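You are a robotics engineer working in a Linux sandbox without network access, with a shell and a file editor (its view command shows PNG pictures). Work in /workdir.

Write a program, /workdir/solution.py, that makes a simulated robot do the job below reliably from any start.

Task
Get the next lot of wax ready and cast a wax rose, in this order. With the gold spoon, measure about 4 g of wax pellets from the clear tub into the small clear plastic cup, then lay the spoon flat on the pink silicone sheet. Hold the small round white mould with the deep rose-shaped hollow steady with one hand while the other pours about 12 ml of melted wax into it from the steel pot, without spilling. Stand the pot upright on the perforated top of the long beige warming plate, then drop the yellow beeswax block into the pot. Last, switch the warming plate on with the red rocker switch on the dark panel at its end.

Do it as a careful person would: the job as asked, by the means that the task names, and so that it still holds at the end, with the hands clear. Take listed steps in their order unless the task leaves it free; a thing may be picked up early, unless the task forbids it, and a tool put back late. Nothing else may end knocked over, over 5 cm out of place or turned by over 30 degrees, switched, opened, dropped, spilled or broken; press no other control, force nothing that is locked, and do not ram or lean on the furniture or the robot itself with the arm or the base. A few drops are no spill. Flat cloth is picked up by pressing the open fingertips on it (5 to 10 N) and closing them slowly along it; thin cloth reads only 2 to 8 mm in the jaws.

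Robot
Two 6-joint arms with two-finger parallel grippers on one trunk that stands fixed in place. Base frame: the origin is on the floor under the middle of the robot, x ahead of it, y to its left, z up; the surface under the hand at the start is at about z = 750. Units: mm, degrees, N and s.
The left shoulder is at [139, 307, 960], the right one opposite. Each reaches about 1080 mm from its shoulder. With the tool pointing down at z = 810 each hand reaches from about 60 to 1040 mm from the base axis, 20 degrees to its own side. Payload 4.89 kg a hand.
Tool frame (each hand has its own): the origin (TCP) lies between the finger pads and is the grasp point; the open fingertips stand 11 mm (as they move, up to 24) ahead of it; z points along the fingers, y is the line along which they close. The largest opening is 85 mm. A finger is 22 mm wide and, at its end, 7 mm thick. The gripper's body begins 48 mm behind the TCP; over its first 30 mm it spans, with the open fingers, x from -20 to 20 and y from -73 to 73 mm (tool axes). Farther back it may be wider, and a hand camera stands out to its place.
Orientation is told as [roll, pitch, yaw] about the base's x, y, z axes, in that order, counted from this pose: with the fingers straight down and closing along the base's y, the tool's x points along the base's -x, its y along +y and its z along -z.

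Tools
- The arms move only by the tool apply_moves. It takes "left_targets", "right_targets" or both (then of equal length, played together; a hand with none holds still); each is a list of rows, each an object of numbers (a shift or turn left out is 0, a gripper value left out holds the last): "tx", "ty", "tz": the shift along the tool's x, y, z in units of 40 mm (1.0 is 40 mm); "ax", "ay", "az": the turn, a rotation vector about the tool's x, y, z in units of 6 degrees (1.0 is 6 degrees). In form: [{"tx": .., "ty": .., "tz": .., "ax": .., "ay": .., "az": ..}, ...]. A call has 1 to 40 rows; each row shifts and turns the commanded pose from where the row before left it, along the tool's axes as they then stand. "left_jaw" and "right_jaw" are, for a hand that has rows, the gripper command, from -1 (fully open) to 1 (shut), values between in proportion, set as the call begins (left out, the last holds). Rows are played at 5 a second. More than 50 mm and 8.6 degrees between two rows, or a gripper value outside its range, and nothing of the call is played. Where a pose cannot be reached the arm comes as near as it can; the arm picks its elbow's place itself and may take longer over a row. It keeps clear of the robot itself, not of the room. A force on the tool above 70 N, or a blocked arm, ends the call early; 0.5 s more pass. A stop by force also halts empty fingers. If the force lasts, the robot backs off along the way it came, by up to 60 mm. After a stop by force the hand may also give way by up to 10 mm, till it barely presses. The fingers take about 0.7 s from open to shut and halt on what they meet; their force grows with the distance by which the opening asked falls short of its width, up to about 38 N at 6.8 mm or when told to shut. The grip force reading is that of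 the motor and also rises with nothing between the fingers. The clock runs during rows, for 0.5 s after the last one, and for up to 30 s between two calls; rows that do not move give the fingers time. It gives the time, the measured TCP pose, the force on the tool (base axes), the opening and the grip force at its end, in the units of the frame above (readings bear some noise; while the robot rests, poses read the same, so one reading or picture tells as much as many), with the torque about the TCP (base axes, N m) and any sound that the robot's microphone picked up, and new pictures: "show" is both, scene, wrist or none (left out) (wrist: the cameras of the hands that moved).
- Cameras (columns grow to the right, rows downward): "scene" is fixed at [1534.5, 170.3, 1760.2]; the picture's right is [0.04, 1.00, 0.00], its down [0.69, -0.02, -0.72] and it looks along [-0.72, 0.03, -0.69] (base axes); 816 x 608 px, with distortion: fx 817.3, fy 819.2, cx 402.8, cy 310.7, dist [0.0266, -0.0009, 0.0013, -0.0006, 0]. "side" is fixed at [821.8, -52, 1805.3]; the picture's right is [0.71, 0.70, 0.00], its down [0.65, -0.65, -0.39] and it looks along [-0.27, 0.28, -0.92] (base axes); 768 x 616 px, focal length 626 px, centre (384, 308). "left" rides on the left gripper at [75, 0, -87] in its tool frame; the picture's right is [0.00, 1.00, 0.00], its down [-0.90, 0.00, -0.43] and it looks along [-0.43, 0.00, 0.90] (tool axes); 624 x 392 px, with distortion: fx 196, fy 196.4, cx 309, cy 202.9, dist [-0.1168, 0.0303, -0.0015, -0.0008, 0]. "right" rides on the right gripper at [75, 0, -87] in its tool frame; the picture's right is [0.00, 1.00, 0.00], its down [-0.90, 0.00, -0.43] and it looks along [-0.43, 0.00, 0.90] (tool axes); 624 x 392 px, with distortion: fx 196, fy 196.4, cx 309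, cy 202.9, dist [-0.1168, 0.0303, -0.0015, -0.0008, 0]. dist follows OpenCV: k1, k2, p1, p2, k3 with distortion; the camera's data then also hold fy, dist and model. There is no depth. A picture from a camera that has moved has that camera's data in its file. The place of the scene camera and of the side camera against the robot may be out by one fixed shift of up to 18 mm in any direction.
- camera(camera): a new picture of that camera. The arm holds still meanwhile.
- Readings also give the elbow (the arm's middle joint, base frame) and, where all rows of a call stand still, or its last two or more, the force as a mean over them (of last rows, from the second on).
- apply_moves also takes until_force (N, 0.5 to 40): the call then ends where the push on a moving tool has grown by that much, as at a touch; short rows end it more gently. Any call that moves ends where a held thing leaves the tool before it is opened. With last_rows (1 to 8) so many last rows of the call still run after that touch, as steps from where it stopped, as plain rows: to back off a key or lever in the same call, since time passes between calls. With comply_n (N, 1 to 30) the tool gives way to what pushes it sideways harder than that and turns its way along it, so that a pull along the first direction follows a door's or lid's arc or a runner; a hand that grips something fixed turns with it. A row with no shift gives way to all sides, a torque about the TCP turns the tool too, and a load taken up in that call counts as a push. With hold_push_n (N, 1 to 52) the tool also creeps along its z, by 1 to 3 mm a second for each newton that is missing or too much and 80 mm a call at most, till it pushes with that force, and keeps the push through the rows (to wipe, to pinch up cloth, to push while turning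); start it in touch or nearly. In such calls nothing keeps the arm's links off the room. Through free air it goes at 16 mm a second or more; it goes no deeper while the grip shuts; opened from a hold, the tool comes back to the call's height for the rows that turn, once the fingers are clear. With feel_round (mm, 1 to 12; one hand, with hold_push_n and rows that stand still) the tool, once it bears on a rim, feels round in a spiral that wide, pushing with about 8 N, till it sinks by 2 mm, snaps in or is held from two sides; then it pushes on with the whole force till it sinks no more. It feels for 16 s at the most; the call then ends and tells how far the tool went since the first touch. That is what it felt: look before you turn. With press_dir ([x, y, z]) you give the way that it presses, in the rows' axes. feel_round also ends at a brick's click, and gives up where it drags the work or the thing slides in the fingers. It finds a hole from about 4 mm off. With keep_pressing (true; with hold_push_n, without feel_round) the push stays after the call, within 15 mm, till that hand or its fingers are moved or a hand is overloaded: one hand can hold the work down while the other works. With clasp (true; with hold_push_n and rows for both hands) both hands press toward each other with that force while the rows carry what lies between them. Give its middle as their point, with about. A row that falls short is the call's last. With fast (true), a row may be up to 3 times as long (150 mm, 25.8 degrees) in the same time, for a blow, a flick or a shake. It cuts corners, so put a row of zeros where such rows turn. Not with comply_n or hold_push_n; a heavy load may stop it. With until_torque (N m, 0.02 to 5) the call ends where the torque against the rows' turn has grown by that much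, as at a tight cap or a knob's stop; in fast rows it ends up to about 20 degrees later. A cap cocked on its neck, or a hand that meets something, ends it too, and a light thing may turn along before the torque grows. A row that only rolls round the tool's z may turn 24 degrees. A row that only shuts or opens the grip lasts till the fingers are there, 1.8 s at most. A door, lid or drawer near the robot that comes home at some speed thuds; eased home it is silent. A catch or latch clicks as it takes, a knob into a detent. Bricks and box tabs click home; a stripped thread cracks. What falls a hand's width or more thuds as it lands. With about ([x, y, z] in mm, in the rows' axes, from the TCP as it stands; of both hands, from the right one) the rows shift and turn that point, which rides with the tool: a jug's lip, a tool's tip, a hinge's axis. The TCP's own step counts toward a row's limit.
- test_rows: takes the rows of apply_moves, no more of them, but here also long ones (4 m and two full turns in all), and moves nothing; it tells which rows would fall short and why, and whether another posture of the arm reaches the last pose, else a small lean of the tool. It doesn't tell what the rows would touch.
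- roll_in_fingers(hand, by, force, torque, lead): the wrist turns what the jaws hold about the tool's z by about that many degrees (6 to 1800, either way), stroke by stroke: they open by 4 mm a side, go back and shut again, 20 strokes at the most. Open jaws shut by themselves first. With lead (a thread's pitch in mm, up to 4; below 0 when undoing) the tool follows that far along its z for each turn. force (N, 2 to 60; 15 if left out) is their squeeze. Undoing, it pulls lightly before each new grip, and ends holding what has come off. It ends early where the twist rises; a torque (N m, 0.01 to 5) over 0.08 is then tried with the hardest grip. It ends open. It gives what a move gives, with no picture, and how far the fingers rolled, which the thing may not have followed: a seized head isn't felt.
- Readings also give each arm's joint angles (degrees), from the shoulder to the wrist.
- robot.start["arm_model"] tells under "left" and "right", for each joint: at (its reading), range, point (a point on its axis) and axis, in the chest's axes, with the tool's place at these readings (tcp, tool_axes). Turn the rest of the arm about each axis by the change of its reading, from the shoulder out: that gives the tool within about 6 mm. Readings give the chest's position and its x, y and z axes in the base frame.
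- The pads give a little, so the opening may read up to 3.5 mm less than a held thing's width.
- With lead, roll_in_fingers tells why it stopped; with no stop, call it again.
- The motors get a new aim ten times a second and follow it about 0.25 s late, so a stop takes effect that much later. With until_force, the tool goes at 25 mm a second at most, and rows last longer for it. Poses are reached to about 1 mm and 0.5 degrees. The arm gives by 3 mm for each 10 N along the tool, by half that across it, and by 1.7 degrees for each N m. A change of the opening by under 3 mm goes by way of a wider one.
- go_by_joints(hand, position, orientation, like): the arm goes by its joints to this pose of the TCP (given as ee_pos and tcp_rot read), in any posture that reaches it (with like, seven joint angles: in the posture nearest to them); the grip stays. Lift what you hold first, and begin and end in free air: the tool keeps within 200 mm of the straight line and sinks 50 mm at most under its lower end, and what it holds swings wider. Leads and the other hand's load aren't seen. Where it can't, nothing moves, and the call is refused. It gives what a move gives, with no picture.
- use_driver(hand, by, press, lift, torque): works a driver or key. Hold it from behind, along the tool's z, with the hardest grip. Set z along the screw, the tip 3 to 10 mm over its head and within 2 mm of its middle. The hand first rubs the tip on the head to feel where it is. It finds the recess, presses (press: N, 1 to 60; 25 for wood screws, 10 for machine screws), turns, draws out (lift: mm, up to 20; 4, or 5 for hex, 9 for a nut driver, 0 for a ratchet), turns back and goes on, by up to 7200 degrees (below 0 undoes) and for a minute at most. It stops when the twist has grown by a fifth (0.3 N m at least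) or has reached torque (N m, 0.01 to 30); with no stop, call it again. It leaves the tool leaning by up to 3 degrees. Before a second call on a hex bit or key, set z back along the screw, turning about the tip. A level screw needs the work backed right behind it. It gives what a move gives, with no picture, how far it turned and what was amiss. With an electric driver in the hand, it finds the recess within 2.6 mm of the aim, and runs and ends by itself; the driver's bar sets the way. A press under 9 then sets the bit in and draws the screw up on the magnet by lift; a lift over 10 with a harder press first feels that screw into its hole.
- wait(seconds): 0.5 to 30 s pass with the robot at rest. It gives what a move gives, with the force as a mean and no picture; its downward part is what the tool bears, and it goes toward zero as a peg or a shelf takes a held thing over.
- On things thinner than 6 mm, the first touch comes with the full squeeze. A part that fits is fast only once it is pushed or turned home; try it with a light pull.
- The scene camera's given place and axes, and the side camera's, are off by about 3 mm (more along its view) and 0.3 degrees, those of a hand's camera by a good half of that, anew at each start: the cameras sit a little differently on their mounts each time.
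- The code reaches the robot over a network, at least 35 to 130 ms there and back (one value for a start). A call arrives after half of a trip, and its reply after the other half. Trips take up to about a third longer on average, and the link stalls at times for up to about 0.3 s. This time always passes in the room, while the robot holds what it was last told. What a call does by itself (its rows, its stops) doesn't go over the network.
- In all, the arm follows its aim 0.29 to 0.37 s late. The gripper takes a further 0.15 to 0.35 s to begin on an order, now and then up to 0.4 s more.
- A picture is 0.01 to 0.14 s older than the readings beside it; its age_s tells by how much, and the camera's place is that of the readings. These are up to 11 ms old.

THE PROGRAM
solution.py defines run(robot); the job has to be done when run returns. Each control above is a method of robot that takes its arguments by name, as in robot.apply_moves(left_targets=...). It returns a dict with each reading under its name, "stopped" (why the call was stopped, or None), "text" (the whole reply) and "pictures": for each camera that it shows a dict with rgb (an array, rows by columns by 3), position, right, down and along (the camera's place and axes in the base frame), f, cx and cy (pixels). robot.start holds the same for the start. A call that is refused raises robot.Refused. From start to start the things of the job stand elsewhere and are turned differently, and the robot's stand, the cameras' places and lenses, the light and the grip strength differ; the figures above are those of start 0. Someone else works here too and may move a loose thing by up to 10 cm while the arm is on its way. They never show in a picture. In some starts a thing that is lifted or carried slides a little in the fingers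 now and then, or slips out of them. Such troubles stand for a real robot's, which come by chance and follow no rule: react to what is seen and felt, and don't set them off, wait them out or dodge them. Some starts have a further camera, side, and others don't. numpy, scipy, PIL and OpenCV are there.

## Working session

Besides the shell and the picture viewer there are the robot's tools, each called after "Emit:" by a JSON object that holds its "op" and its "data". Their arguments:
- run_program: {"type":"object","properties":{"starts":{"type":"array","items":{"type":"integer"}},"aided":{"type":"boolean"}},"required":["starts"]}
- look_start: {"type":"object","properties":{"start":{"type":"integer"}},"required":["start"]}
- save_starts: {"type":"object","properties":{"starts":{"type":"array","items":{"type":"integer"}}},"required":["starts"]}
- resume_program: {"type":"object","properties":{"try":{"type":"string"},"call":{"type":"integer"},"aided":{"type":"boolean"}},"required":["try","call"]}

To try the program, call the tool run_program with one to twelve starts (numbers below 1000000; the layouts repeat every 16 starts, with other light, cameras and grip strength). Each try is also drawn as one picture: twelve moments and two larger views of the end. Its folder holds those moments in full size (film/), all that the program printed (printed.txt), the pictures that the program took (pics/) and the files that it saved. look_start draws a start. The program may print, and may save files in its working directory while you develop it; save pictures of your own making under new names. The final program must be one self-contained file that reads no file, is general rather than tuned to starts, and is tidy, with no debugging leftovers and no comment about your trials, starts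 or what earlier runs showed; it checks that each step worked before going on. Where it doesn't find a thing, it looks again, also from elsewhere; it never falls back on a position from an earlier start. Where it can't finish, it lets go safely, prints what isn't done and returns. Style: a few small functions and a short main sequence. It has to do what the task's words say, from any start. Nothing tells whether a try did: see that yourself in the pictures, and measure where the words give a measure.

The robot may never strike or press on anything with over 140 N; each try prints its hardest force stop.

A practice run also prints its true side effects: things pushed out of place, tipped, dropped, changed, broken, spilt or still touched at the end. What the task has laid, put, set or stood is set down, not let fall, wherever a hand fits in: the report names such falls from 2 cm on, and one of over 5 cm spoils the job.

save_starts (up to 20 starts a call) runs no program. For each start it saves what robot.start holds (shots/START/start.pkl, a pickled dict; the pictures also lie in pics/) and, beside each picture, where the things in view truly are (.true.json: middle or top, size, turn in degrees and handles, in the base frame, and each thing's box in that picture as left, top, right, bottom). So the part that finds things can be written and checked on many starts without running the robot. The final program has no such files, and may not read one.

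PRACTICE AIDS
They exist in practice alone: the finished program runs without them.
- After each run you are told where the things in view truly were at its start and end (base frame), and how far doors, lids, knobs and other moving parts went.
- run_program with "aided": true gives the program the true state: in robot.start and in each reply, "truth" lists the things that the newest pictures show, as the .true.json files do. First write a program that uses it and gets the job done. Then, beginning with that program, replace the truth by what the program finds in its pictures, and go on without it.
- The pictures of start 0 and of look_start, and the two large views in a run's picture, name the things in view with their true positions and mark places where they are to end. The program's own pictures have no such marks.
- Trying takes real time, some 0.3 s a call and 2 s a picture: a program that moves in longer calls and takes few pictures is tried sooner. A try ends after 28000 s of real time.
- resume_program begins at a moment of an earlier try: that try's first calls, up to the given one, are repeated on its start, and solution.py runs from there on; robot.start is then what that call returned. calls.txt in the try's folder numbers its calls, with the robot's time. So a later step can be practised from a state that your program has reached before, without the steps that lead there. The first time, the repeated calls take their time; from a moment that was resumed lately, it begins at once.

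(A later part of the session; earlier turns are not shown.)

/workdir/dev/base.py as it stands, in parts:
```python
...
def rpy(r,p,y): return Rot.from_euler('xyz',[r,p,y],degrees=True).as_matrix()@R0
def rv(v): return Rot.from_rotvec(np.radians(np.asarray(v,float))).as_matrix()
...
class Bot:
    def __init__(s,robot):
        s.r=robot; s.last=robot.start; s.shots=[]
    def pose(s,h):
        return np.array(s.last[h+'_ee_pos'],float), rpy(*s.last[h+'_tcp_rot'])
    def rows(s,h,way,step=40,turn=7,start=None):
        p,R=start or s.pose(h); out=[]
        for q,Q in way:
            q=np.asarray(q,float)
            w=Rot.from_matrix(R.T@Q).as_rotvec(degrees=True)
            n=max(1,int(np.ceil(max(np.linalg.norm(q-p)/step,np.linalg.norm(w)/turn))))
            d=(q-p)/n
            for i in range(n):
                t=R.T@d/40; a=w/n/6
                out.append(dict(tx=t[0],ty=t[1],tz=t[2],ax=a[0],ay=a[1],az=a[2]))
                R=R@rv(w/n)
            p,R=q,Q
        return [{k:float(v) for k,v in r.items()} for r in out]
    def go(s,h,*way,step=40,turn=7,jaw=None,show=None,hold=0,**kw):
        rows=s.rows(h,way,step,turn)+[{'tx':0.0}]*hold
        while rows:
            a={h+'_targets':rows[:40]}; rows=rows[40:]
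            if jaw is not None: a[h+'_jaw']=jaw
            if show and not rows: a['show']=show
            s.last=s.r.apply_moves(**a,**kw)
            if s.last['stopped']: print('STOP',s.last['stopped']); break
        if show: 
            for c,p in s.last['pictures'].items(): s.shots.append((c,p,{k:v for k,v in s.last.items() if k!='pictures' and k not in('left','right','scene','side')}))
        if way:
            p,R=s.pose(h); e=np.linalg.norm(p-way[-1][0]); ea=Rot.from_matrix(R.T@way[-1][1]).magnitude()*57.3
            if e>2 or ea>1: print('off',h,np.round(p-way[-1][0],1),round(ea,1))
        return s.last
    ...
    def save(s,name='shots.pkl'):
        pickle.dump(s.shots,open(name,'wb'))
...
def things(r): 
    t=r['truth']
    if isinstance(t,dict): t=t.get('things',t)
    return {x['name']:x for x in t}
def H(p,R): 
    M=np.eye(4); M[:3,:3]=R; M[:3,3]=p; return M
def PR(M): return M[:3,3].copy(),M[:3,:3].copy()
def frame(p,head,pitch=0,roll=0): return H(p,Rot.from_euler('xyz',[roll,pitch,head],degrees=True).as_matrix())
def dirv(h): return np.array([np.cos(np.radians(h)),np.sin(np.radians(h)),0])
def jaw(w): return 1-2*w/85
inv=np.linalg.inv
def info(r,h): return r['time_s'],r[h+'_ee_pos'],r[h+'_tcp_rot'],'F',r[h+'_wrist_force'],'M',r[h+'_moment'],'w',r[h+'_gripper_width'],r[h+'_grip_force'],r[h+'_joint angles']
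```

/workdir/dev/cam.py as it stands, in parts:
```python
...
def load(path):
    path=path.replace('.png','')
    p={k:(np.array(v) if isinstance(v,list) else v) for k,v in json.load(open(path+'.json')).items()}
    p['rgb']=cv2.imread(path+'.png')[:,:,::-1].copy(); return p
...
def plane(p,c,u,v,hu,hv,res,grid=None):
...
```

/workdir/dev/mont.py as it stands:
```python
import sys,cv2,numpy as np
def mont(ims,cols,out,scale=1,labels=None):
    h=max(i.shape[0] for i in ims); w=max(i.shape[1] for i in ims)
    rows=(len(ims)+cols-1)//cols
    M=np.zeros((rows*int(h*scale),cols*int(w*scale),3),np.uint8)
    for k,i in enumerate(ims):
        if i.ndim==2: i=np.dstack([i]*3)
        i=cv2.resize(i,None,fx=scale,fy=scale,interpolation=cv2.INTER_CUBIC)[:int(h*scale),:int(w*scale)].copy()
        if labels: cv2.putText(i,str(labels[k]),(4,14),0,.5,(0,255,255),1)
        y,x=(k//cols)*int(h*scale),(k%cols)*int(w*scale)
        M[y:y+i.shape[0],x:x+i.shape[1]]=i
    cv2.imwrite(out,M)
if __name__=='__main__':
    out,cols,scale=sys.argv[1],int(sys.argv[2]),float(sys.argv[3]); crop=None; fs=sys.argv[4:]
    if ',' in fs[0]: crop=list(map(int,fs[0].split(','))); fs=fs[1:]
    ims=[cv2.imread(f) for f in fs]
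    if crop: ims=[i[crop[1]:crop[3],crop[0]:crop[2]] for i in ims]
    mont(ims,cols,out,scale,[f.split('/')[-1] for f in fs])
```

Emit:
{"op": "run_program", "data": {"starts": [0], "aided": true}}

```text
start 0: the program ran to its end; ended at 106 s after 50 calls; force stops 0; side effects: none; picture: runs/003_start0/film.png
truly, at the start (base frame, mm): gold wax spoon middle [354.0, 311.0, 753.0], turned 86.0 degrees; tub of wax pellets middle [455.0, 546.0, 785.0], turned 37.0 degrees; small weighing cup middle [530.0, 136.0, 773.0], turned -88.0 degrees; pink silicone mould sheet middle [850.0, 475.0, 754.0], turned -89.0 degrees; steel melting pot middle [500.0, -90.0, 788.0], turned -90.0 degrees; white rose mould middle [623.0, -62.0, 768.0], turned 1.0 degrees; warming plate top top [777.0, 247.0, 859.0], turned -90.0 degrees; yellow beeswax block middle [490.0, 302.0, 758.0], turned 68.0 degrees; white wax petal middle [741.0, 621.0, 771.0], turned -73.0 degrees; white petal veiner middle [741.0, 621.0, 760.0], turned -73.0 degrees
truly, at the end (base frame, mm): gold wax spoon middle [354.0, 311.0, 753.0], turned 87.0 degrees; tub of wax pellets middle [455.0, 546.0, 785.0], turned 37.0 degrees; small weighing cup middle [530.0, 136.0, 773.0], turned -88.0 degrees; pink silicone mould sheet middle [850.0, 475.0, 754.0], turned -89.0 degrees; steel melting pot middle [500.0, -90.0, 788.0], turned -90.0 degrees; white rose mould middle [623.0, -62.0, 768.0], turned 1.0 degrees; warming plate top top [777.0, 247.0, 859.0], turned -90.0 degrees; yellow beeswax block middle [490.0, 302.0, 758.0], turned 68.0 degrees; warming plate middle [788.0, 263.0, 804.0], turned -88.0 degrees; fan button middle [804.0, 41.0, 779.0], slid to -0.0 (shut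 0.0, open 2.0); blue hand fan middle [825.0, 47.0, 768.0], turned -74.0 degrees; fan rotor middle [873.0, 61.0, 768.0], turned to 0.0 degrees (shut 0.0, open 360.0)
truly, parts that move: hot plate knob turns from 0 (shut) to 240 (open) degrees: 0 at the start, 0 to 0 on the way, 0 at the end; fan button slides from 0 (shut) to 2 (open) mm: -0 at the start, -0 to -0 on the way, -0 at the end; fan rotor turns from 0 (shut) to 360 (open) degrees: 0 at the start, 0 to 0 on the way, 0 at the end
 [0.8, -21.3, 99.6], 'F', [-0.2, -0.1, -0.6], 'M', [0.01, -0.01, 0.0], 'w', 0.0, 30.3, [-31.0, 7.1, 0.0, 135.1, 149.5, 110.1, 67.5])
(93.0, [443.8, 613.4, 862.8], [0.3, -5.0, 99.6], 'F', [-0.8, 0.3, 0.0], 'M', [0.0, -0.01, 0.03], 'w', 0.0, 30.8, [-42.4, 4.5, 0.0, 131.9, 138.9, 94.4, 57.2])
(95.0, [439.4, 632.2, 863.0], [0.0, 19.8, 99.8], 'F', [0.1, 0.0, 0.5], 'M', [-0.01, 0.02, 0.01], 'w', 0.0, 30.8, [-55.4, 8.5, 0.0, 123.9, 118.0, 76.3, 42.7])
[{'name': 'gold wax spoon', 'centre': [354.0, 311.0, 753.0], 'size': [150.0, 21.0, 10.0], 'yaw': 87.0, 'tilt': 2, 'foot_top_z': [745.0, 761.0]}, {'name': 'tub of wax pellets', 'centre': [455.0, 546.0, 785.0], 'size': [100.0, 98.0, 70.0], 'yaw': 37.0, 'tilt': 0, 'foot_top_z': [750.0, 820.0]}, {'name': 'small weighing cup', 'centre': [530.0, 136.0, 773.0], 'size': [52.0, 52.0, 45.0], 'yaw': -88.0, 'tilt': 0, 'foot_top_z': [750.0, 795.0]}]
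off left [ 1.3  0.9 -1.3] 0.5
off left [-0.9  0.5  0.5] 1.2
off left [-10.8  55.  -14.2] 30.6
time_s: 104.7
left_ee_pos: [518.1, 199.5, 890.4]
left_tcp_rot: [-0.1, -24.6, 100.0]
left_wrist_force: [0.7, -0.3, -0.6]
left_moment: [0.03, 0.02, -0.01]
left_gripper_width: 0.0
left_grip_force: 30.2
left_joint angles: [20.4, 19.3, 0.0, 106.3, 112.6, 111.1, 122.8]
left_elbow: [189.2, 361.1, 1360.9]
left hand out of reach, approached as far as the arm can: row 1 (row 1: the arm would meet the other arm; short by 7.0 mm and 4.0 degrees)
right_ee_pos: [474.5, 8.2, 1106.3]
right_tcp_rot: [0.0, -0.1, 0.0]
right_wrist_force: [-1.0, -0.6, 0.2]
right_moment: [0.01, 0.02, -0.01]
right_gripper_width: 85.1
right_grip_force: 0.1
right_joint angles: [33.0, 12.1, 0.0, 81.9, 94.0, 90.0, 33.0]
right_elbow: [132.0, -366.3, 1377.1]
left joints allow a turn about the tool's z of: [290.0, -50.0]
chest position: [-0.1, 0.1, 960.0]
chest axes: [[1.0, 0.0, 0.0], [0.0, 1.0, 0.0], [0.0, 0.0, 1.0]]
off left [ 12.  -73.8   7.8] 34.4
[{'name': 'gold wax spoon', 'centre': [354.0, 311.0, 753.0], 'size': [150.0, 21.0, 10.0], 'yaw': 87.0, 'tilt': 2, 'foot_top_z': [745.0, 761.0]}, {'name': 'tub of wax pellets', 'centre': [455.0, 546.0, 785.0], 'size': [100.0, 98.0, 70.0], 'yaw': 37.0, 'tilt': 0, 'foot_top_z': [750.0, 820.0]}, {'name': 'small weighing cup', 'centre': [530.0, 136.0, 773.0], 'size': [52.0, 52.0, 45.0], 'yaw': -88.0, 'tilt': 0, 'foot_top_z': [750.0, 795.0]}, {'name': 'pink silicone mould sheet', 'centre': [850.0, 475.0, 754.0], 'size': [158.0, 216.0, 8.0], 'yaw': -89.0, 'tilt': 0, 'foot_top_z': [750.0, 758.0]}]
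```

```bash
cd /workdir/runs/003_start0; head -40 printed.txt | cut -c1-300; ls pics/*.png | head -12; python3 ../../dev/mont.py /tmp/a.png 2 1.2 $(ls pics/*left.png | sed -n 2,5p)
```

```text
(3.3, [358.3, 360.4, 872.7], [0.0, 20.2, 85.9], 'F', [-1.2, -0.4, 0.6], 'M', [0.01, 0.04, 0.01], 'w', 24.7, 0.2, [-30.5, -17.9, 0.0, 146.4, 116.8, 73.5, 53.7])
off left [-1.9 -1.3  0.1] 0.3
(5.0, [355.5, 358.8, 784.8], [-0.2, 19.9, 86.2], 'F', [-0.2, -0.3, 0.3], 'M', [0.01, -0.02, 0.0], 'w', 24.7, 0.1, [-30.4, 0.1, 0.0, 154.1, 142.9, 73.6, 54.1])
STOP stopped in row 7 (left hand): the force on the tool changed by as much as was asked; the commanded pose now lies on the row's line, as far along as the tool got
off left [0.9 0.4 8.6] 0.4
(6.9, [358.3, 360.5, 776.3], [0.3, 19.9, 85.8], 'F', [-0.7, 0.8, -0.5], 'M', [0.01, -0.03, 0.02], 'w', 24.7, 0.3, [-30.2, 3.1, 0.0, 153.7, 144.9, 73.8, 53.9])
time_s: 6.9
left_ee_pos: [358.3, 360.5, 776.3]
left_tcp_rot: [0.3, 19.9, 85.8]
left_wrist_force: [-0.7, 0.8, -0.5]
left_moment: [0.01, -0.03, 0.02]
left_gripper_width: 24.7
left_grip_force: 0.3
left_joint angles: [-30.2, 3.1, 0.0, 153.7, 144.9, 73.8, 53.9]
left_elbow: [81.9, 423.2, 1386.0]
right_ee_pos: [474.4, 8.4, 1106.5]
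right_tcp_rot: [0.0, -0.1, 0.0]
right_wrist_force: [0.2, -0.9, 0.0]
right_moment: [-0.01, 0.01, -0.02]
right_gripper_width: 85.1
right_grip_force: 0.0
right_joint angles: [33.0, 12.1, 0.0, 81.9, 94.0, 90.0, 32.9]
right_elbow: [130.5, -364.4, 1376.8]
left joints allow a turn about the tool's z of: [220.0, -120.0]
chest position: [-0.1, 0.1, 960.0]
chest axes: [[1.0, 0.0, 0.0], [0.0, 1.0, 0.0], [0.0, 0.0, 1.0]]
stopped in row 7 (left hand): the force on the tool changed by as much as was asked; the commanded pose now lies on the row's line, as far along as the tool got
(8.2, [356.8, 360.4, 778.4], [0.4, 19.9, 85.8], 'F', [0.2, 0.2, 0.1], 'M', [0.0, 0.01, 0.0], 'w', 24.7, 0.0, [-30.3, 2.3, 0.0, 153.7, 144.1, 73.9, 53.8])
(10.6, [357.9, 361.0, 780.8], [0.3, 19.8, 85.8], 'F', [0.4, -0.1, 8.8], 'M', [0.06, 0.0, 0.03], 'w', 0.0, 27.5, [-30.3, 1.7, 0.0, 153.5, 143.5, 73.9, 53.8])
[[ 9.40875037e-01 -5.26421226e-03  3.38712936e-01 -1.10150253e+02]
 [-3.28428679e-03 -9.99974009e-01 -6.41833172e-03  4.02676109e-01]
 [ 3.38737920e-01  4.92641768e-03 -9.40867872e-01  2.38000000e+01]
 [ 0.00000000e+00  0.00000000e+00  0.00000000e+00  1.00000000e+00]]
STOP stopped in row 3 (left hand): the held thing left the tool; the commanded pose is now the measured one
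off left [ -2.1   0.  -79.3] 0.2
(11.7, [355.8, 361.0, 801.5], [0.2, 20.0, 85.8], 'F', [0.4, 0.2, -0.1], 'M', [0.01, -0.02, 0.03], 'w', 0.0, 31.1, [-30.5, -4.0, 0.0, 152.5, 136.6, 73.8, 53.6]) {'name': 'gold wax spoon', 'centre': [354.0, 311.0, 753.0], 'size': [150.0, 21.0, 10.0], 'yaw': 87.0, 'tilt': 2, 'foot_top_z': [745.0, 761.0
(14.7, [447.6, 593.9, 945.7], [0.3, -35.6, 100.0], 'F', [-0.3, -0.1, -0.4], 'M', [0.02, -0.04, 0.0], 'w', 0.0, 29.9, [-23.8, -0.1, 0.0, 131.4, 140.6, 124.5, 73.4])
(18.0, [449.8, 582.1, 872.5], [0.4, -35.1, 99.9], 'F', [0.1, 0.4, -0.6], 'M', [0.0, -0.01, 0.0], 'w', 0.0, 30.9, [-22.3, 9.7, 0.0, 135.6, 153.4, 124.3, 75.2])
(19.7, [446.1, 592.7, 858.4], [0.6, -21.2, 99.5], 'F', [0.7, -0.7, 0.4], 'M', [-0.02, -0.02, -0.02], 'w', 0.0, 30.8, [-31.1, 7.1, 0.0, 135.4, 150.0, 109.9, 67.2])
(21.8, [442.8, 613.2, 863.5], [0.5, -5.2, 99.8], 'F', [-0.3, 0.5, 0.3], 'M', [-0.01, -0.01, -0.01], 'w', 0.0, 30.1, [-42.2, 4.4, 0.0, 131.9, 138.6, 94.7, 57.5])
pics/000_left.png
pics/000_right.png
pics/000_scene.png
pics/000_side.png
pics/001_left.png
pics/002_left.png
pics/006_left.png
pics/007_left.png
pics/008_left.png
pics/011_left.png
pics/012_left.png
pics/013_left.png
```

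View /tmp/a.png

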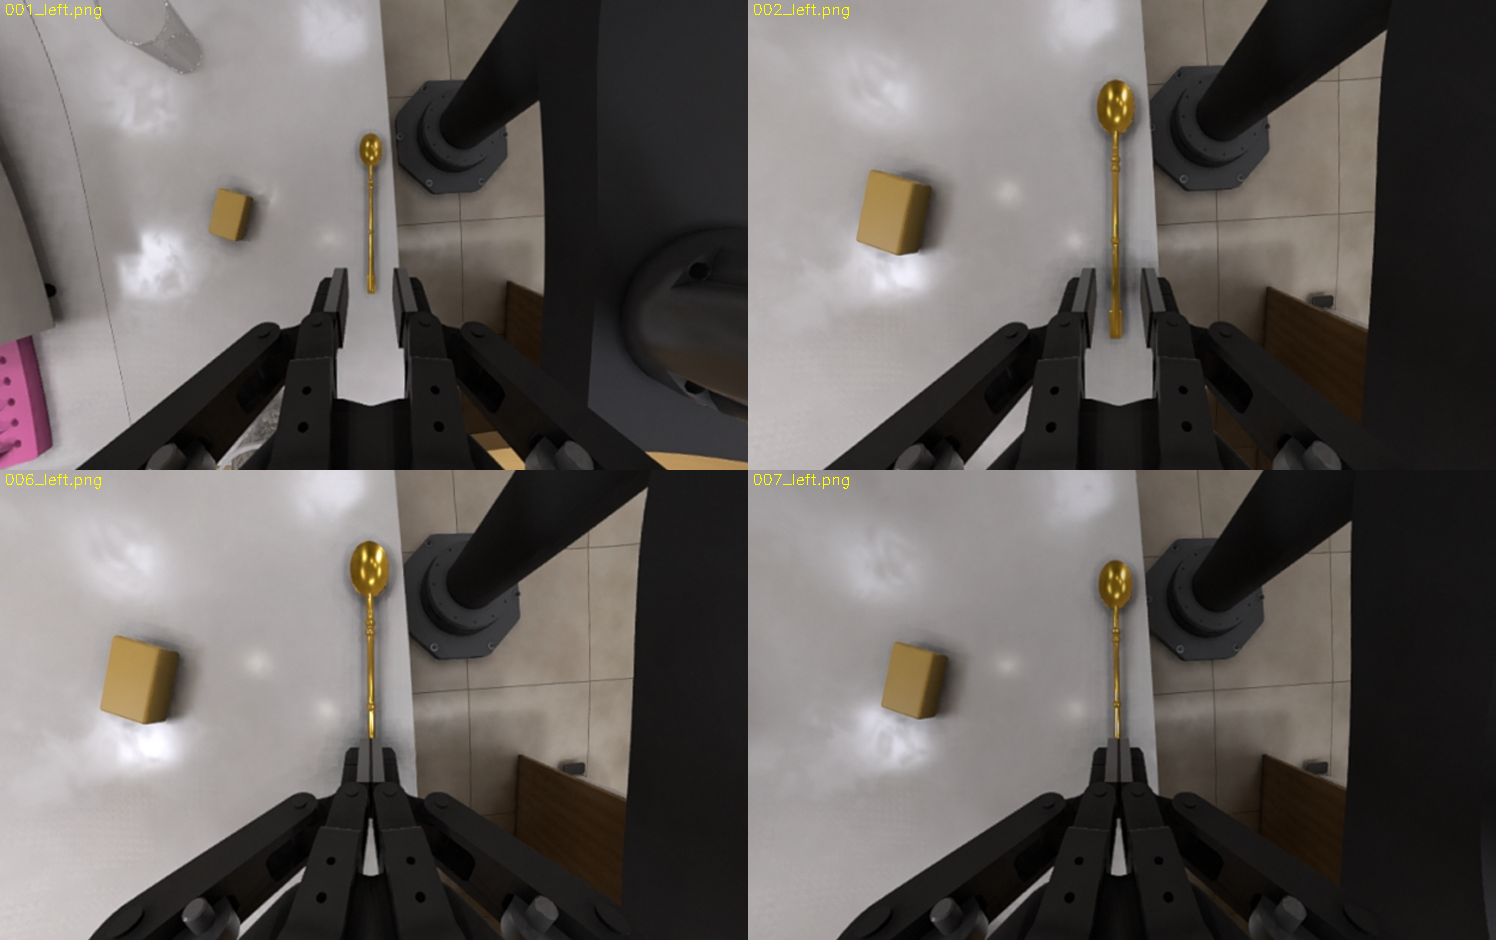

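```bash
cd /workdir; python3 - <<'EOF'
s=open('dev/base.py').read()
s=s.replace("s.shots=[]\n","s.shots=[]; s.cmd={h:s.pose(h) for h in('left','right')}\n")
s=s.replace("p,R=start or s.pose(h); out=[]","p,R=start or s.cmd[h]; out=[]")
s=s.replace("""        if show: 
""","""        p,R=s.pose(h); q,Q=way[-1] if way else s.cmd[h]
        if s.last['stopped'] or np.linalg.norm(p-q)>8: s.cmd[h]=(p,R)
        elif way: s.cmd[h]=(q+.3*(p-q),Q@rv(.3*Rot.from_matrix(Q.T@R).as_rotvec(degrees=True)))
        if show: 
""")
open('dev/base.py','w').write(s)
EOF
cat > /tmp/e2.py <<'EOF'
def run(robot):
    t0=time.time()
    b=Bot(robot); T=things(robot.start); h='left'
    b.go('right',([450,-350,1100],rpy(0,0,0)),step=48)
    s=T['gold wax spoon']; head=s['yaw']+180
    S=frame(np.array(s['centre'])+60*dirv(head)+[0,0,4],head)
    al=np.radians(0)
    Rg=np.array([[np.cos(al),0,np.sin(al)],[0,-1,0],[np.sin(al),0,-np.cos(al)]]).T
    G=H(np.array([-103,0,-4])-Rg[:,2]*21,Rg)
    up=lambda M,z: H([0,0,z],np.eye(3))@M
    r=b.go(h,PR(up(S@G,100)),PR(up(S@G,8)),jaw=jaw(22),hold=1); print(info(r,h))
    r=b.go(h,PR(up(S@G,-5)),step=1.5,until_force=2); print(info(r,h))
    r=b.go(h,hold=6,jaw=1); print(info(r,h))
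    G=inv(S)@H(*b.pose(h)); print(G)
    r=b.go(h,PR(up(S@G,100)),show='wrist'); print(info(r,h),things(r).get('gold wax spoon'),time.time()-t0)
    if r['stopped']: return
    for k in range(2):
        T.update(things(r))
        c=np.array(T['tub of wax pellets']['centre'],float); c[2]=0
        hd=-80
        W=lambda u,z,pi: PR(frame(c+u*dirv(hd)+[0,0,z],hd,pi)@G)
        r=b.go(h,W(-5,870,30),W(-5,840,55),show='wrist'); print(info(r,h))
        T.update(things(r)); c=np.array(T['tub of wax pellets']['centre'],float); c[2]=0
        r=b.go(h,W(-5,840,55),W(-5,790,55),step=15); 
        r=b.go(h,W(8,769,55),step=5,show='wrist' if k==0 else None); print(info(r,h))
        r=b.go(h,W(20,768,41),step=6,turn=3,show='wrist' if k==0 else None); print(info(r,h))
        r=b.go(h,W(22,780,34),W(22,795,25),step=6,turn=3,show='wrist' if k==0 else None); print(info(r,h))
        r=b.go(h,W(22,815,10),W(22,840,0),step=10,turn=4,show='wrist'); print(info(r,h)); print(r['truth'][:3])
        T.update(things(r)); c=np.array(T['small weighing cup']['centre'],float); c[2]=0
        r=b.go(h,W(-3,840,0),step=20,show='wrist')
        T.update(things(r)); c=np.array(T['small weighing cup']['centre'],float); c[2]=0
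        r=b.go(h,W(-3,840,0),W(-3,808,0),step=15)
        r=b.go(h,W(-3,800,25),W(-3,795,45),step=12,turn=5,show='wrist' if k==0 else None)
        r=b.go(h,W(-3,792,70),step=12,turn=5,hold=3,show='wrist'); print(info(r,h))
        r=b.go(h,W(-3,830,60),W(35,830,10),show='wrist'); print(r['truth'][:4],time.time()-t0)
    b.save()
EOF
cat dev/base.py /tmp/e2.py > solution.py
```

```text
(no output)
```

Emit:
{"op": "run_program", "data": {"starts": [0], "aided": true}}

```text
start 0: the program ran to its end; ended at 65 s after 27 calls; force stops 0; side effects: gold spoon is still touched; gold spoon doesn't lie flat; picture: runs/004_start0/film.png
truly, at the start (base frame, mm): gold wax spoon middle [354.0, 311.0, 753.0], turned 86.0 degrees; tub of wax pellets middle [455.0, 546.0, 785.0], turned 37.0 degrees; small weighing cup middle [530.0, 136.0, 773.0], turned -88.0 degrees; pink silicone mould sheet middle [850.0, 475.0, 754.0], turned -89.0 degrees; steel melting pot middle [500.0, -90.0, 788.0], turned -90.0 degrees; white rose mould middle [623.0, -62.0, 768.0], turned 1.0 degrees; warming plate top top [777.0, 247.0, 859.0], turned -90.0 degrees; yellow beeswax block middle [490.0, 302.0, 758.0], turned 68.0 degrees; white wax petal middle [741.0, 621.0, 771.0], turned -73.0 degrees; white petal veiner middle [741.0, 621.0, 760.0], turned -73.0 degrees
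truly, at the end (base frame, mm): gold wax spoon middle [527.0, 160.0, 838.0], turned 100.0 degrees; tub of wax pellets middle [455.0, 547.0, 785.0], turned 36.0 degrees; small weighing cup middle [530.0, 136.0, 773.0], turned -88.0 degrees; pink silicone mould sheet middle [850.0, 475.0, 754.0], turned -89.0 degrees; steel melting pot middle [500.0, -90.0, 788.0], turned -90.0 degrees; white rose mould middle [623.0, -62.0, 768.0], turned 1.0 degrees; warming plate top top [777.0, 247.0, 859.0], turned -90.0 degrees; yellow beeswax block middle [490.0, 302.0, 758.0], turned 68.0 degrees; warming plate middle [788.0, 263.0, 804.0], turned -88.0 degrees; fan button middle [804.0, 41.0, 779.0], slid to -0.0 (shut 0.0, open 2.0); blue hand fan middle [825.0, 47.0, 768.0], turned -74.0 degrees; fan rotor middle [873.0, 61.0, 768.0], turned to 0.0 degrees (shut 0.0, open 360.0); warming plate cord middle [699.0, -240.0, 757.0]
truly, parts that move: hot plate knob turns from 0 (shut) to 240 (open) degrees: 0 at the start, 0 to 0 on the way, 0 at the end; fan button slides from 0 (shut) to 2 (open) mm: -0 at the start, -0 to -0 on the way, -0 at the end; fan rotor turns from 0 (shut) to 360 (open) degrees: 0 at the start, 0 to 0 on the way, 0 at the end
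ntre': [455.0, 547.0, 785.0], 'size': [100.0, 98.0, 70.0], 'yaw': 37.0, 'tilt': 0, 'foot_top_z': [750.0, 820.0]}, {'name': 'small weighing cup', 'centre': [530.0, 136.0, 773.0], 'size': [52.0, 52.0, 45.0], 'yaw': -88.0, 'tilt': 0, 'foot_top_z': [750.0, 795.0]}, {'name': 'pink silicone mould sheet', 'centre': [850.0, 475.0, 754.0], 'size': [158.0, 216.0, 8.0], 'yaw': -89.0, 'tilt': 0, 'foot_top_z': [750.0, 758.0]}] 106.16617345809937
(42.0, [445.9, 595.4, 934.5], [0.2, -55.2, 100.2], 'F', [0.2, 0.3, 0.6], 'M', [0.0, -0.03, -0.03], 'w', 4.1, 34.0, [-15.8, 10.0, 0.0, 134.5, 152.3, 144.8, 80.4])
(45.4, [448.6, 582.9, 862.3], [0.2, -54.8, 99.7], 'F', [0.3, -0.6, 0.8], 'M', [-0.04, -0.01, -0.02], 'w', 4.1, 34.4, [-14.1, 21.6, 0.0, 136.5, 163.9, 144.6, 82.7])
(47.1, [447.8, 592.6, 849.2], [-0.5, -40.9, 100.3], 'F', [0.5, -0.6, -0.3], 'M', [0.01, -0.01, -0.02], 'w', 4.1, 34.4, [-21.1, 16.6, 0.0, 137.3, 163.7, 129.9, 75.4])
(49.1, [444.8, 610.5, 853.9], [-0.2, -24.9, 100.1], 'F', [-0.3, -0.2, -0.3], 'M', [0.01, 0.02, -0.01], 'w', 4.1, 34.3, [-31.6, 9.4, 0.0, 136.1, 155.3, 113.0, 66.5])
(51.2, [441.4, 627.8, 857.2], [0.3, 0.2, 100.0], 'F', [0.1, -0.1, -0.3], 'M', [0.05, 0.0, 0.05], 'w', 4.1, 33.7, [-46.5, 5.9, 0.0, 130.3, 135.9, 90.0, 53.5])
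[{'name': 'gold wax spoon', 'centre': [449.0, 585.0, 836.0], 'size': [150.0, 21.0, 10.0], 'yaw': 100.0, 'tilt': 3, 'foot_top_z': [827.0, 846.0]}, {'name': 'tub of wax pellets', 'centre': [455.0, 547.0, 785.0], 'size': [100.0, 98.0, 70.0], 'yaw': 36.0, 'tilt': 0, 'foot_top_z': [750.0, 820.0]}, {'name': 'small weighing cup', 'centre': [530.0, 136.0, 773.0], 'size': [52.0, 52.0, 45.0], 'yaw': -88.0, 'tilt': 0, 'foot_top_z': [750.0, 795.0]}]
off left [ 1.3 -1.6 -0.5] 0.3
(62.4, [528.1, 158.3, 894.5], [0.0, -70.1, 100.3], 'F', [0.5, 0.1, 0.2], 'M', [-0.02, 0.0, 0.01], 'w', 4.1, 34.4, [32.7, 45.4, 0.0, 74.2, 57.5, 133.5, 160.0])
[{'name': 'gold wax spoon', 'centre': [527.0, 160.0, 838.0], 'size': [150.0, 21.0, 10.0], 'yaw': 100.0, 'tilt': 7, 'foot_top_z': [824.0, 852.0]}, {'name': 'tub of wax pellets', 'centre': [455.0, 547.0, 785.0], 'size': [100.0, 98.0, 70.0], 'yaw': 36.0, 'tilt': 0, 'foot_top_z': [750.0, 820.0]}, {'name': 'small weighing cup', 'centre': [530.0, 136.0, 773.0], 'size': [52.0, 52.0, 45.0], 'yaw': -88.0, 'tilt': 0, 'foot_top_z': [750.0, 795.0]}, {'name': 'pink silicone mould sheet', 'centre': [850.0, 475.0, 754.0], 'size': [158.0, 216.0, 8.0], 'yaw': -89.0, 'tilt': 0, 'foot_top_z': [750.0, 758.0]}] 193.26821327209473
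```

```bash
cd /workdir/runs/004_start0; cat printed.txt | cut -c1-330; python3 ../../dev/mont.py /tmp/a.png 5 1.6 210,0,410,200 $(ls pics/*left.png | tail -n +2)
```

```text
off left [-3.4 -0.7  0.4] 0.1
(6.3, [353.6, 353.2, 782.4], [0.0, 0.0, 86.1], 'F', [0.9, -0.7, 0.6], 'M', [0.0, 0.01, -0.01], 'w', 21.8, 0.0, [-13.6, 2.0, 0.0, 154.7, 156.7, 90.0, 72.5])
STOP stopped in row 8 (left hand): the force on the tool changed by as much as was asked; the commanded pose now lies on the row's line, as far along as the tool got
off left [0.8 0.  5.1] 0.1
(8.5, [357.8, 353.9, 774.1], [0.0, 0.0, 86.1], 'F', [-0.7, 0.6, 0.9], 'M', [0.0, -0.03, 0.01], 'w', 21.8, 0.1, [-13.5, 5.0, 0.0, 154.6, 159.6, 90.0, 72.5])
(10.9, [357.8, 353.9, 774.3], [0.0, 0.0, 86.1], 'F', [-0.6, 0.1, -0.1], 'M', [-0.03, 0.03, 0.01], 'w', 4.1, 34.3, [-13.5, 5.0, 0.0, 154.6, 159.6, 90.0, 72.5])
[[ 9.99998477e-01  1.74532837e-03  0.00000000e+00 -1.03060572e+02]
 [ 1.74532837e-03 -9.99998477e-01  0.00000000e+00  7.98190667e-01]
 [ 0.00000000e+00  0.00000000e+00 -1.00000000e+00  1.73000000e+01]
 [ 0.00000000e+00  0.00000000e+00  0.00000000e+00  1.00000000e+00]]
(12.2, [357.4, 353.7, 873.1], [0.0, 0.0, 86.1], 'F', [0.0, 0.2, -0.2], 'M', [0.01, -0.02, -0.04], 'w', 4.1, 34.2, [-13.5, -17.6, 0.0, 147.1, 129.6, 90.0, 72.6]) {'name': 'gold wax spoon', 'centre': [355.0, 311.0, 852.0], 'size': [150.0, 21.0, 10.0], 'yaw': 86.0, 'tilt': 2, 'foot_top_z': [844.0, 860.0]} 17.047369956970215
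(15.2, [447.5, 595.5, 935.2], [-0.6, -55.0, 100.5], 'F', [0.6, 0.0, 0.7], 'M', [-0.02, -0.03, 0.02], 'w', 4.1, 34.5, [-15.8, 10.0, 0.0, 134.6, 153.2, 144.6, 79.9])
(18.6, [449.3, 582.2, 863.7], [0.2, -54.9, 99.8], 'F', [0.3, 0.1, 2.1], 'M', [-0.06, -0.03, 0.04], 'w', 4.1, 33.9, [-13.9, 21.4, 0.0, 136.2, 163.1, 144.8, 83.2])
(20.2, [448.3, 591.9, 849.7], [0.0, -41.1, 100.1], 'F', [0.0, 0.9, 0.3], 'M', [0.02, 0.01, -0.02], 'w', 4.1, 33.9, [-20.9, 16.6, 0.0, 137.0, 162.9, 130.2, 75.9])
(22.3, [443.5, 609.3, 854.5], [0.0, -24.9, 100.1], 'F', [-0.3, 0.4, 0.1], 'M', [-0.01, 0.02, 0.05], 'w', 4.1, 33.9, [-31.5, 9.1, 0.0, 136.3, 155.0, 113.1, 66.6])
(24.4, [441.7, 626.3, 857.8], [-0.2, 0.1, 100.1], 'F', [0.3, 0.5, -0.1], 'M', [-0.01, 0.02, 0.01], 'w', 4.1, 34.4, [-46.5, 5.5, 0.0, 130.8, 136.4, 89.8, 53.5])
[{'name': 'gold wax spoon', 'centre': [449.0, 584.0, 836.0], 'size': [150.0, 21.0, 10.0], 'yaw': 100.0, 'tilt': 2, 'foot_top_z': [828.0, 845.0]}, {'name': 'tub of wax pellets', 'centre': [455.0, 547.0, 785.0], 'size': [100.0, 98.0, 70.0], 'yaw': 37.0, 'tilt': 0, 'foot_top_z': [750.0, 820.0]}, {'name': 'small weighing cup', 'cent
(35.5, [526.8, 157.7, 895.4], [-0.5, -70.0, 100.5], 'F', [0.2, 0.6, -0.9], 'M', [0.0, -0.02, 0.0], 'w', 4.1, 34.6, [32.9, 45.1, 0.0, 74.5, 57.8, 133.6, 159.9])
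[{'name': 'gold wax spoon', 'centre': [526.0, 161.0, 836.0], 'size': [150.0, 21.0, 10.0], 'yaw': 100.0, 'tilt': 8, 'foot_top_z': [821.0, 851.0]}, {'name': 'tub of wax pellets', 'centre': [455.0, 547.0, 785.0], 'size': [100.0, 98.0, 70.0], 'yaw': 37.0, 'tilt': 0, 'foot_top_z': [750.0, 820.0]}, {'name': 'small weighing cup', 'cent
(42.0, [445.9, 595.4, 934.5], [0.2, -55.2, 100.2], 'F', [0.2, 0.3, 0.6], 'M', [0.0, -0.03, -0.03], 'w', 4.1, 34.0, [-15.8, 10.0, 0.0, 134.5, 152.3, 144.8, 80.4])
(45.4, [448.6, 582.9, 862.3], [0.2, -54.8, 99.7], 'F', [0.3, -0.6, 0.8], 'M', [-0.04, -0.01, -0.02], 'w', 4.1, 34.4, [-14.1, 21.6, 0.0, 136.5, 163.9, 144.6, 82.7])
(47.1, [447.8, 592.6, 849.2], [-0.5, -40.9, 100.3], 'F', [0.5, -0.6, -0.3], 'M', [0.01, -0.01, -0.02], 'w', 4.1, 34.4, [-21.1, 16.6, 0.0, 137.3, 163.7, 129.9, 75.4])
(49.1, [444.8, 610.5, 853.9], [-0.2, -24.9, 100.1], 'F', [-0.3, -0.2, -0.3], 'M', [0.01, 0.02, -0.01], 'w', 4.1, 34.3, [-31.6, 9.4, 0.0, 136.1, 155.3, 113.0, 66.5])
(51.2, [441.4, 627.8, 857.2], [0.3, 0.2, 100.0], 'F', [0.1, -0.1, -0.3], 'M', [0.05, 0.0, 0.05], 'w', 4.1, 33.7, [-46.5, 5.9, 0.0, 130.3, 135.9, 90.0, 53.5])
[{'name': 'gold wax spoon', 'centre': [449.0, 585.0, 836.0], 'size': [150.0, 21.0, 10.0], 'yaw': 100.0, 'tilt': 3, 'foot_top_z': [827.0, 846.0]}, {'name': 'tub of wax pellets', 'centre': [455.0, 547.0, 785.0], 'size': [100.0, 98.0, 70.0], 'yaw': 36.0, 'tilt': 0, 'foot_top_z': [750.0, 820.0]}, {'name': 'small weighing cup', 'cent
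off left [ 1.3 -1.6 -0.5] 0.3
(62.4, [528.1, 158.3, 894.5], [0.0, -70.1, 100.3], 'F', [0.5, 0.1, 0.2], 'M', [-0.02, 0.0, 0.01], 'w', 4.1, 34.4, [32.7, 45.4, 0.0, 74.2, 57.5, 133.5, 160.0])
[{'name': 'gold wax spoon', 'centre': [527.0, 160.0, 838.0], 'size': [150.0, 21.0, 10.0], 'yaw': 100.0, 'tilt': 7, 'foot_top_z': [824.0, 852.0]}, {'name': 'tub of wax pellets', 'centre': [455.0, 547.0, 785.0], 'size': [100.0, 98.0, 70.0], 'yaw': 36.0, 'tilt': 0, 'foot_top_z': [750.0, 820.0]}, {'name': 'small weighing cup', 'cent
```

View /tmp/a.png

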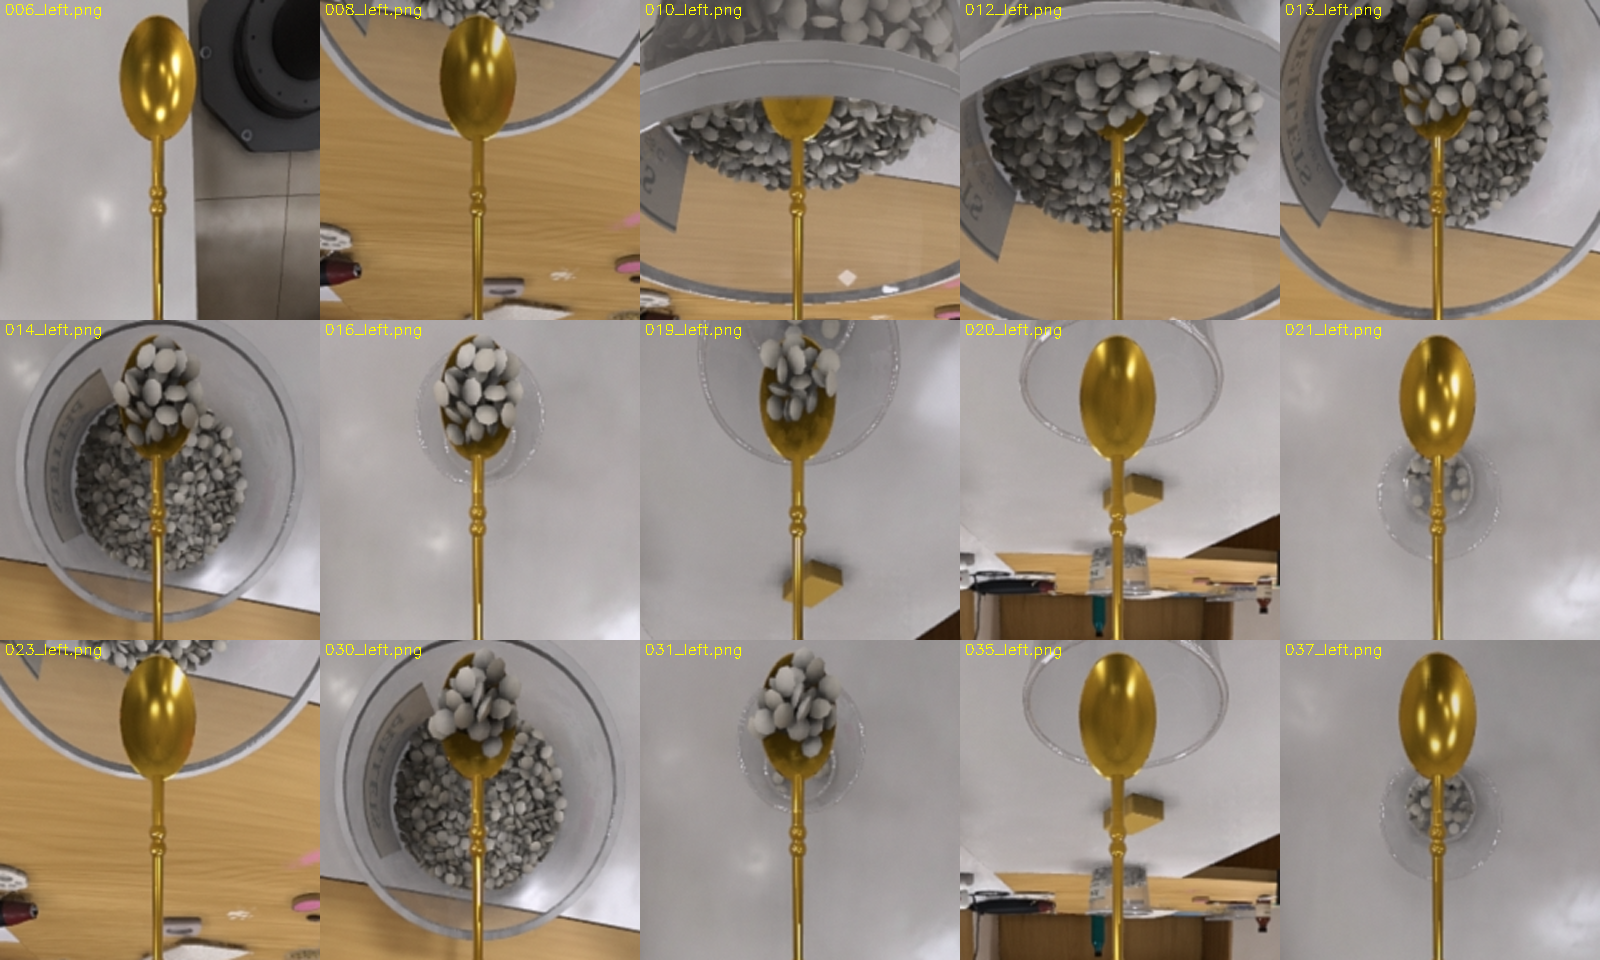

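```bash
cd /workdir; cat > /tmp/m.py <<'EOF'
import sys; sys.path.insert(0,'/workdir/dev')
from cam import *; from mont import mont
ims=[]
for i,h in [(1,'left'),(10,'left'),(2,'left'),(13,'left'),(10,'right'),(13,'right')]:
    s=pickle.load(open(f'shots/{i}/start.pkl','rb')); p=s['pictures']['scene']
    c=np.array(s[h+'_ee_pos'])
    ims.append(plane(p,c+[0,0,120],[-1,0,0],[0,0,-1],130,170,.5,20))
mont(ims,3,'/tmp/b.png')
EOF
python3 /tmp/m.py
```

```text
(no output)
```

View /tmp/b.png

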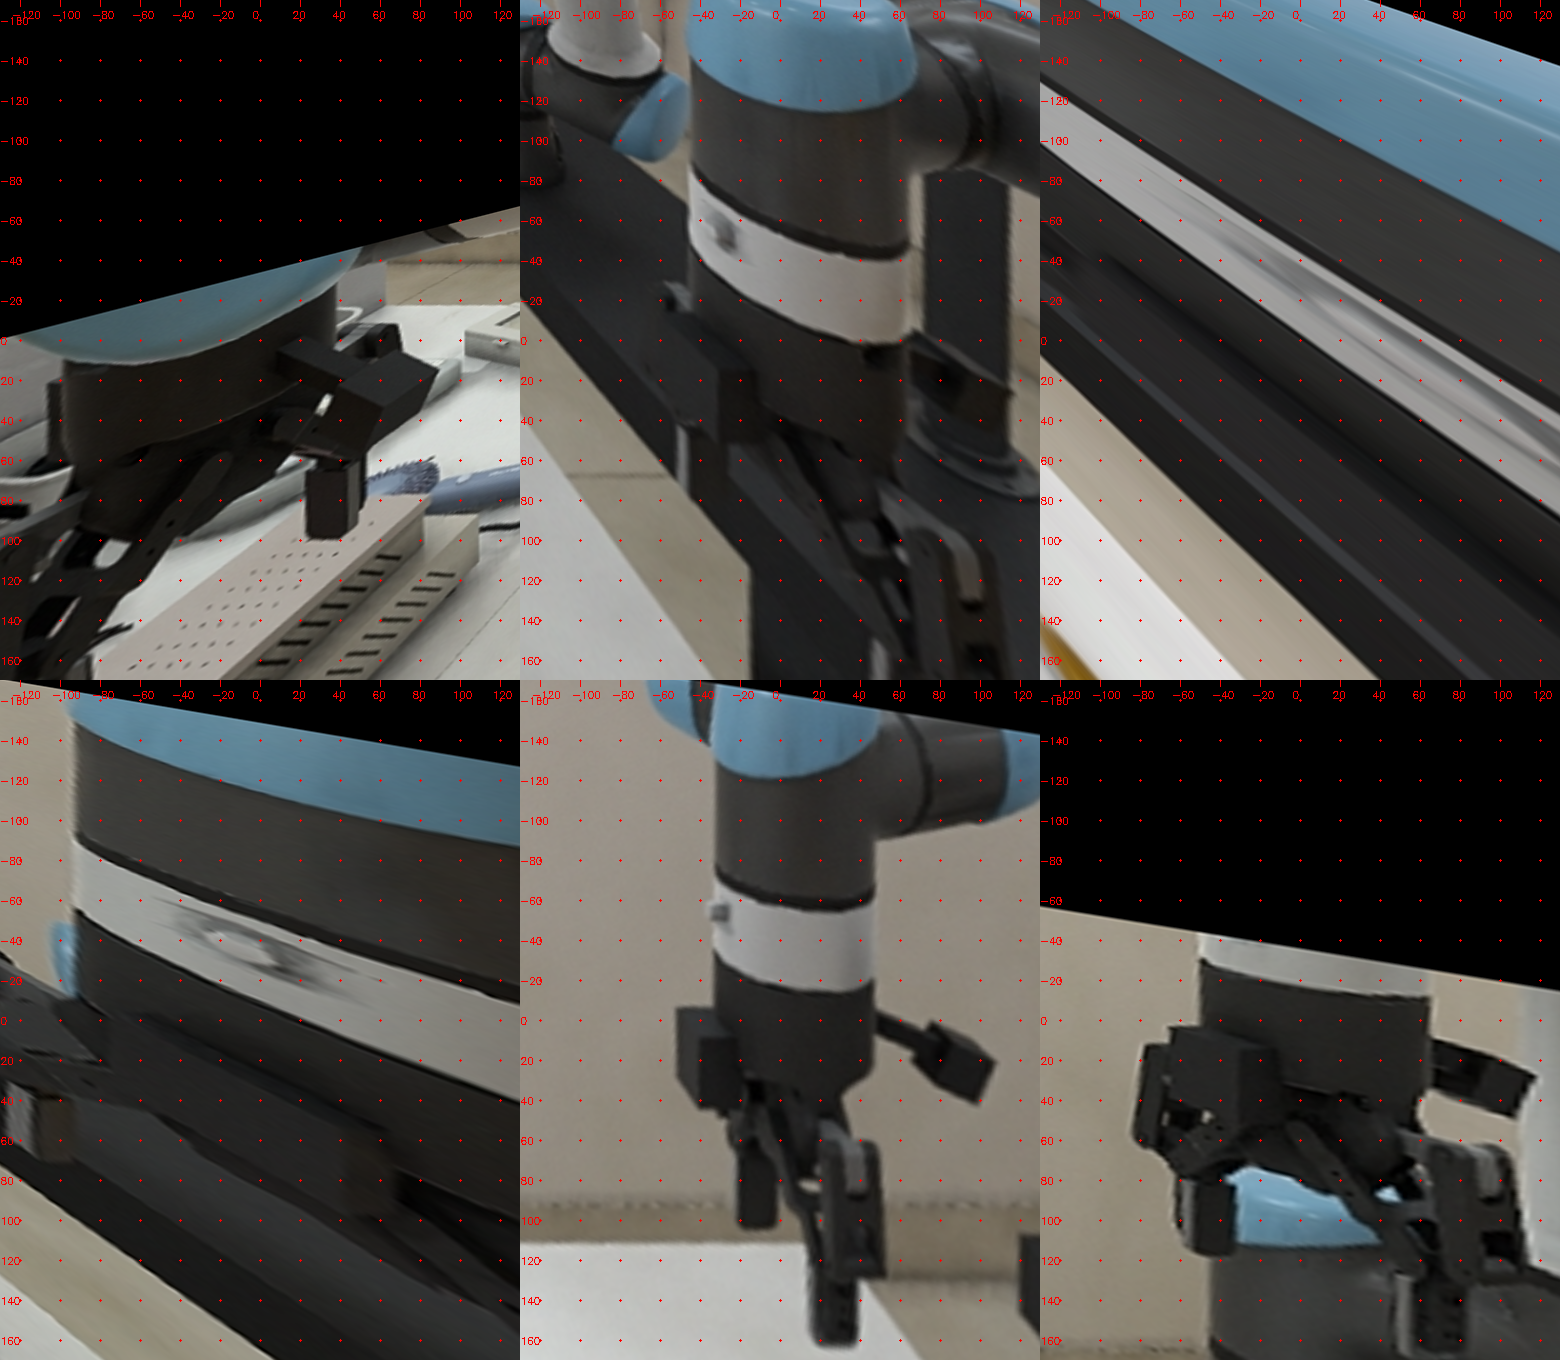

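```bash
cd /workdir; cat > dev/kin.py <<'EOF'
import numpy as np
UP=np.array([0,0,1.])
def dot(a,b): return (a*b).sum(-1)
def posture(hand,T,flip=1):
    """T (...,4,4) -> joints (...,6), points dict"""
    s=1 if hand=='left' else -1
    base=np.array([60,420*s,960.]); t=T[...,:3,2]; x=T[...,:3,0]
    w=T[...,:3,3]-242*t; d=w-base
    phi=np.arctan2(d[...,1],d[...,0])+s*np.arcsin(np.clip(134/np.hypot(d[...,0],d[...,1]),0,1))
    r=np.stack([np.cos(phi),np.sin(phi),0*phi],-1); n=s*np.cross(r,UP)
    a=flip*s*np.cross(n,t); a/=np.linalg.norm(a,axis=-1,keepdims=True)
    v=w-100*a-134*n-base; L=np.linalg.norm(v,axis=-1)
    bend=np.arccos(np.clip((L**2-425**2-392**2)/(2*425*392),-1,1))
    lean=np.arctan2(dot(v,r),v[...,2])-np.arctan2(392*np.sin(bend),425+392*np.cos(bend))
    beta=np.arctan2(dot(a,r),a[...,2])
    q=np.degrees(np.stack([-s*phi,lean,bend,lean+bend-beta+np.pi/2,flip*np.arccos(dot(t,n)),s*np.arctan2(dot(np.cross(a,x),t),-dot(a,x))],-1))
    q[...,3]=(q[...,3]+76)%360-76
    elbow=base+425*(np.sin(lean)[...,None]*r+np.cos(lean)[...,None]*UP)
    return q,dict(base=base+0*w,n=n,elbow=elbow,w1=base+v,w1b=w-100*a,w2=w,a=a)
EOF
cat > /tmp/m.py <<'EOF'
import sys; sys.path.insert(0,'/workdir/dev')
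from base import *; from kin import *
for f in ['002','004']:
  for c,p,r in pickle.load(open(f'runs/{f}_start0/shots.pkl','rb'))[::2]:
    if c=='scene': continue
    q,P=posture(c,H(r[c+'_ee_pos'],rpy(*r[c+'_tcp_rot'])))
    print(c,np.round(q-np.delete(r[c+'_joint angles'],2),1),np.round(q))
EOF
python3 /tmp/m.py
```

```text
left [ 0.1 -0.1  0.1  0.  -0.   0. ] [-28.  17. 110. 104. 102. -25.]
left [ 0. -0.  0. -0.  0.  0.] [-36.   6. 133. 137.  90. -36.]
left [-0.  -0.   0.  -0.   0.1  0. ] [ -3.   2. 124. 101.  92.  -3.]
left [-0.1  0.   0.   0.   0.  -0.1] [ -5.   3. 150. 152.  90.  -5.]
right [0.  0.  0.1 0.1 0.  0. ] [18. 25. 81. 81. 82. 16.]
right [-0.  -0.1  0.1  0.  -0.   0. ] [ 31.  22. 106. 122. 102.  31.]
right [ 0.  -0.  -0.   0.1 -0.   0. ] [17. 49. 64. 88. 83. 16.]
left [ 0.   0.  -0.   0.1 -0.  -0. ] [13. 31. 89. 96. 84. 12.]
left [ 0.  -0.  -0.   0.  -0.1  0. ] [ 17.  24. 115. 141.  91.  17.]
left [ 0.  -0.1  0.2  0.2 -0.   0. ] [-12.  64.  26.  65.  95. -11.]
left [ 0.   0.  -0.  -0.  -0.  -0.1] [ -17.   42.   74.  111.   74. -108.]
left [-0.   0.   0.1  0.   0.  -0. ] [-14. -18. 147. 130.  90.  73.]
left [-0.1 -0.   0.1  0.1 -0.1 -0.1] [-14.  21. 136. 163. 145.  83.]
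left [-0.  -0.  -0.1 -0.  -0.   0. ] [-32.   9. 136. 155. 113.  67.]
left [-0.   0.1 -0.1 -0.   0.1  0.1] [  6.  12. 123. 135.  90. 106.]
left [-0.1 -0.   0.  -0.  -0.   0. ] [ 33.  45.  75.  58. 134. 160.]
left [ 0.   0.  -0.  -0.2  0.   0.2] [-16.  10. 134. 152. 145.  81.]
left [ 0. -0. -0.  0.  0.  0.] [  6.  12. 122. 134.  90. 106.]
left [-0.  -0.   0.   0.1 -0.  -0. ] [ 15.  17. 114. 127.  99. 115.]
```

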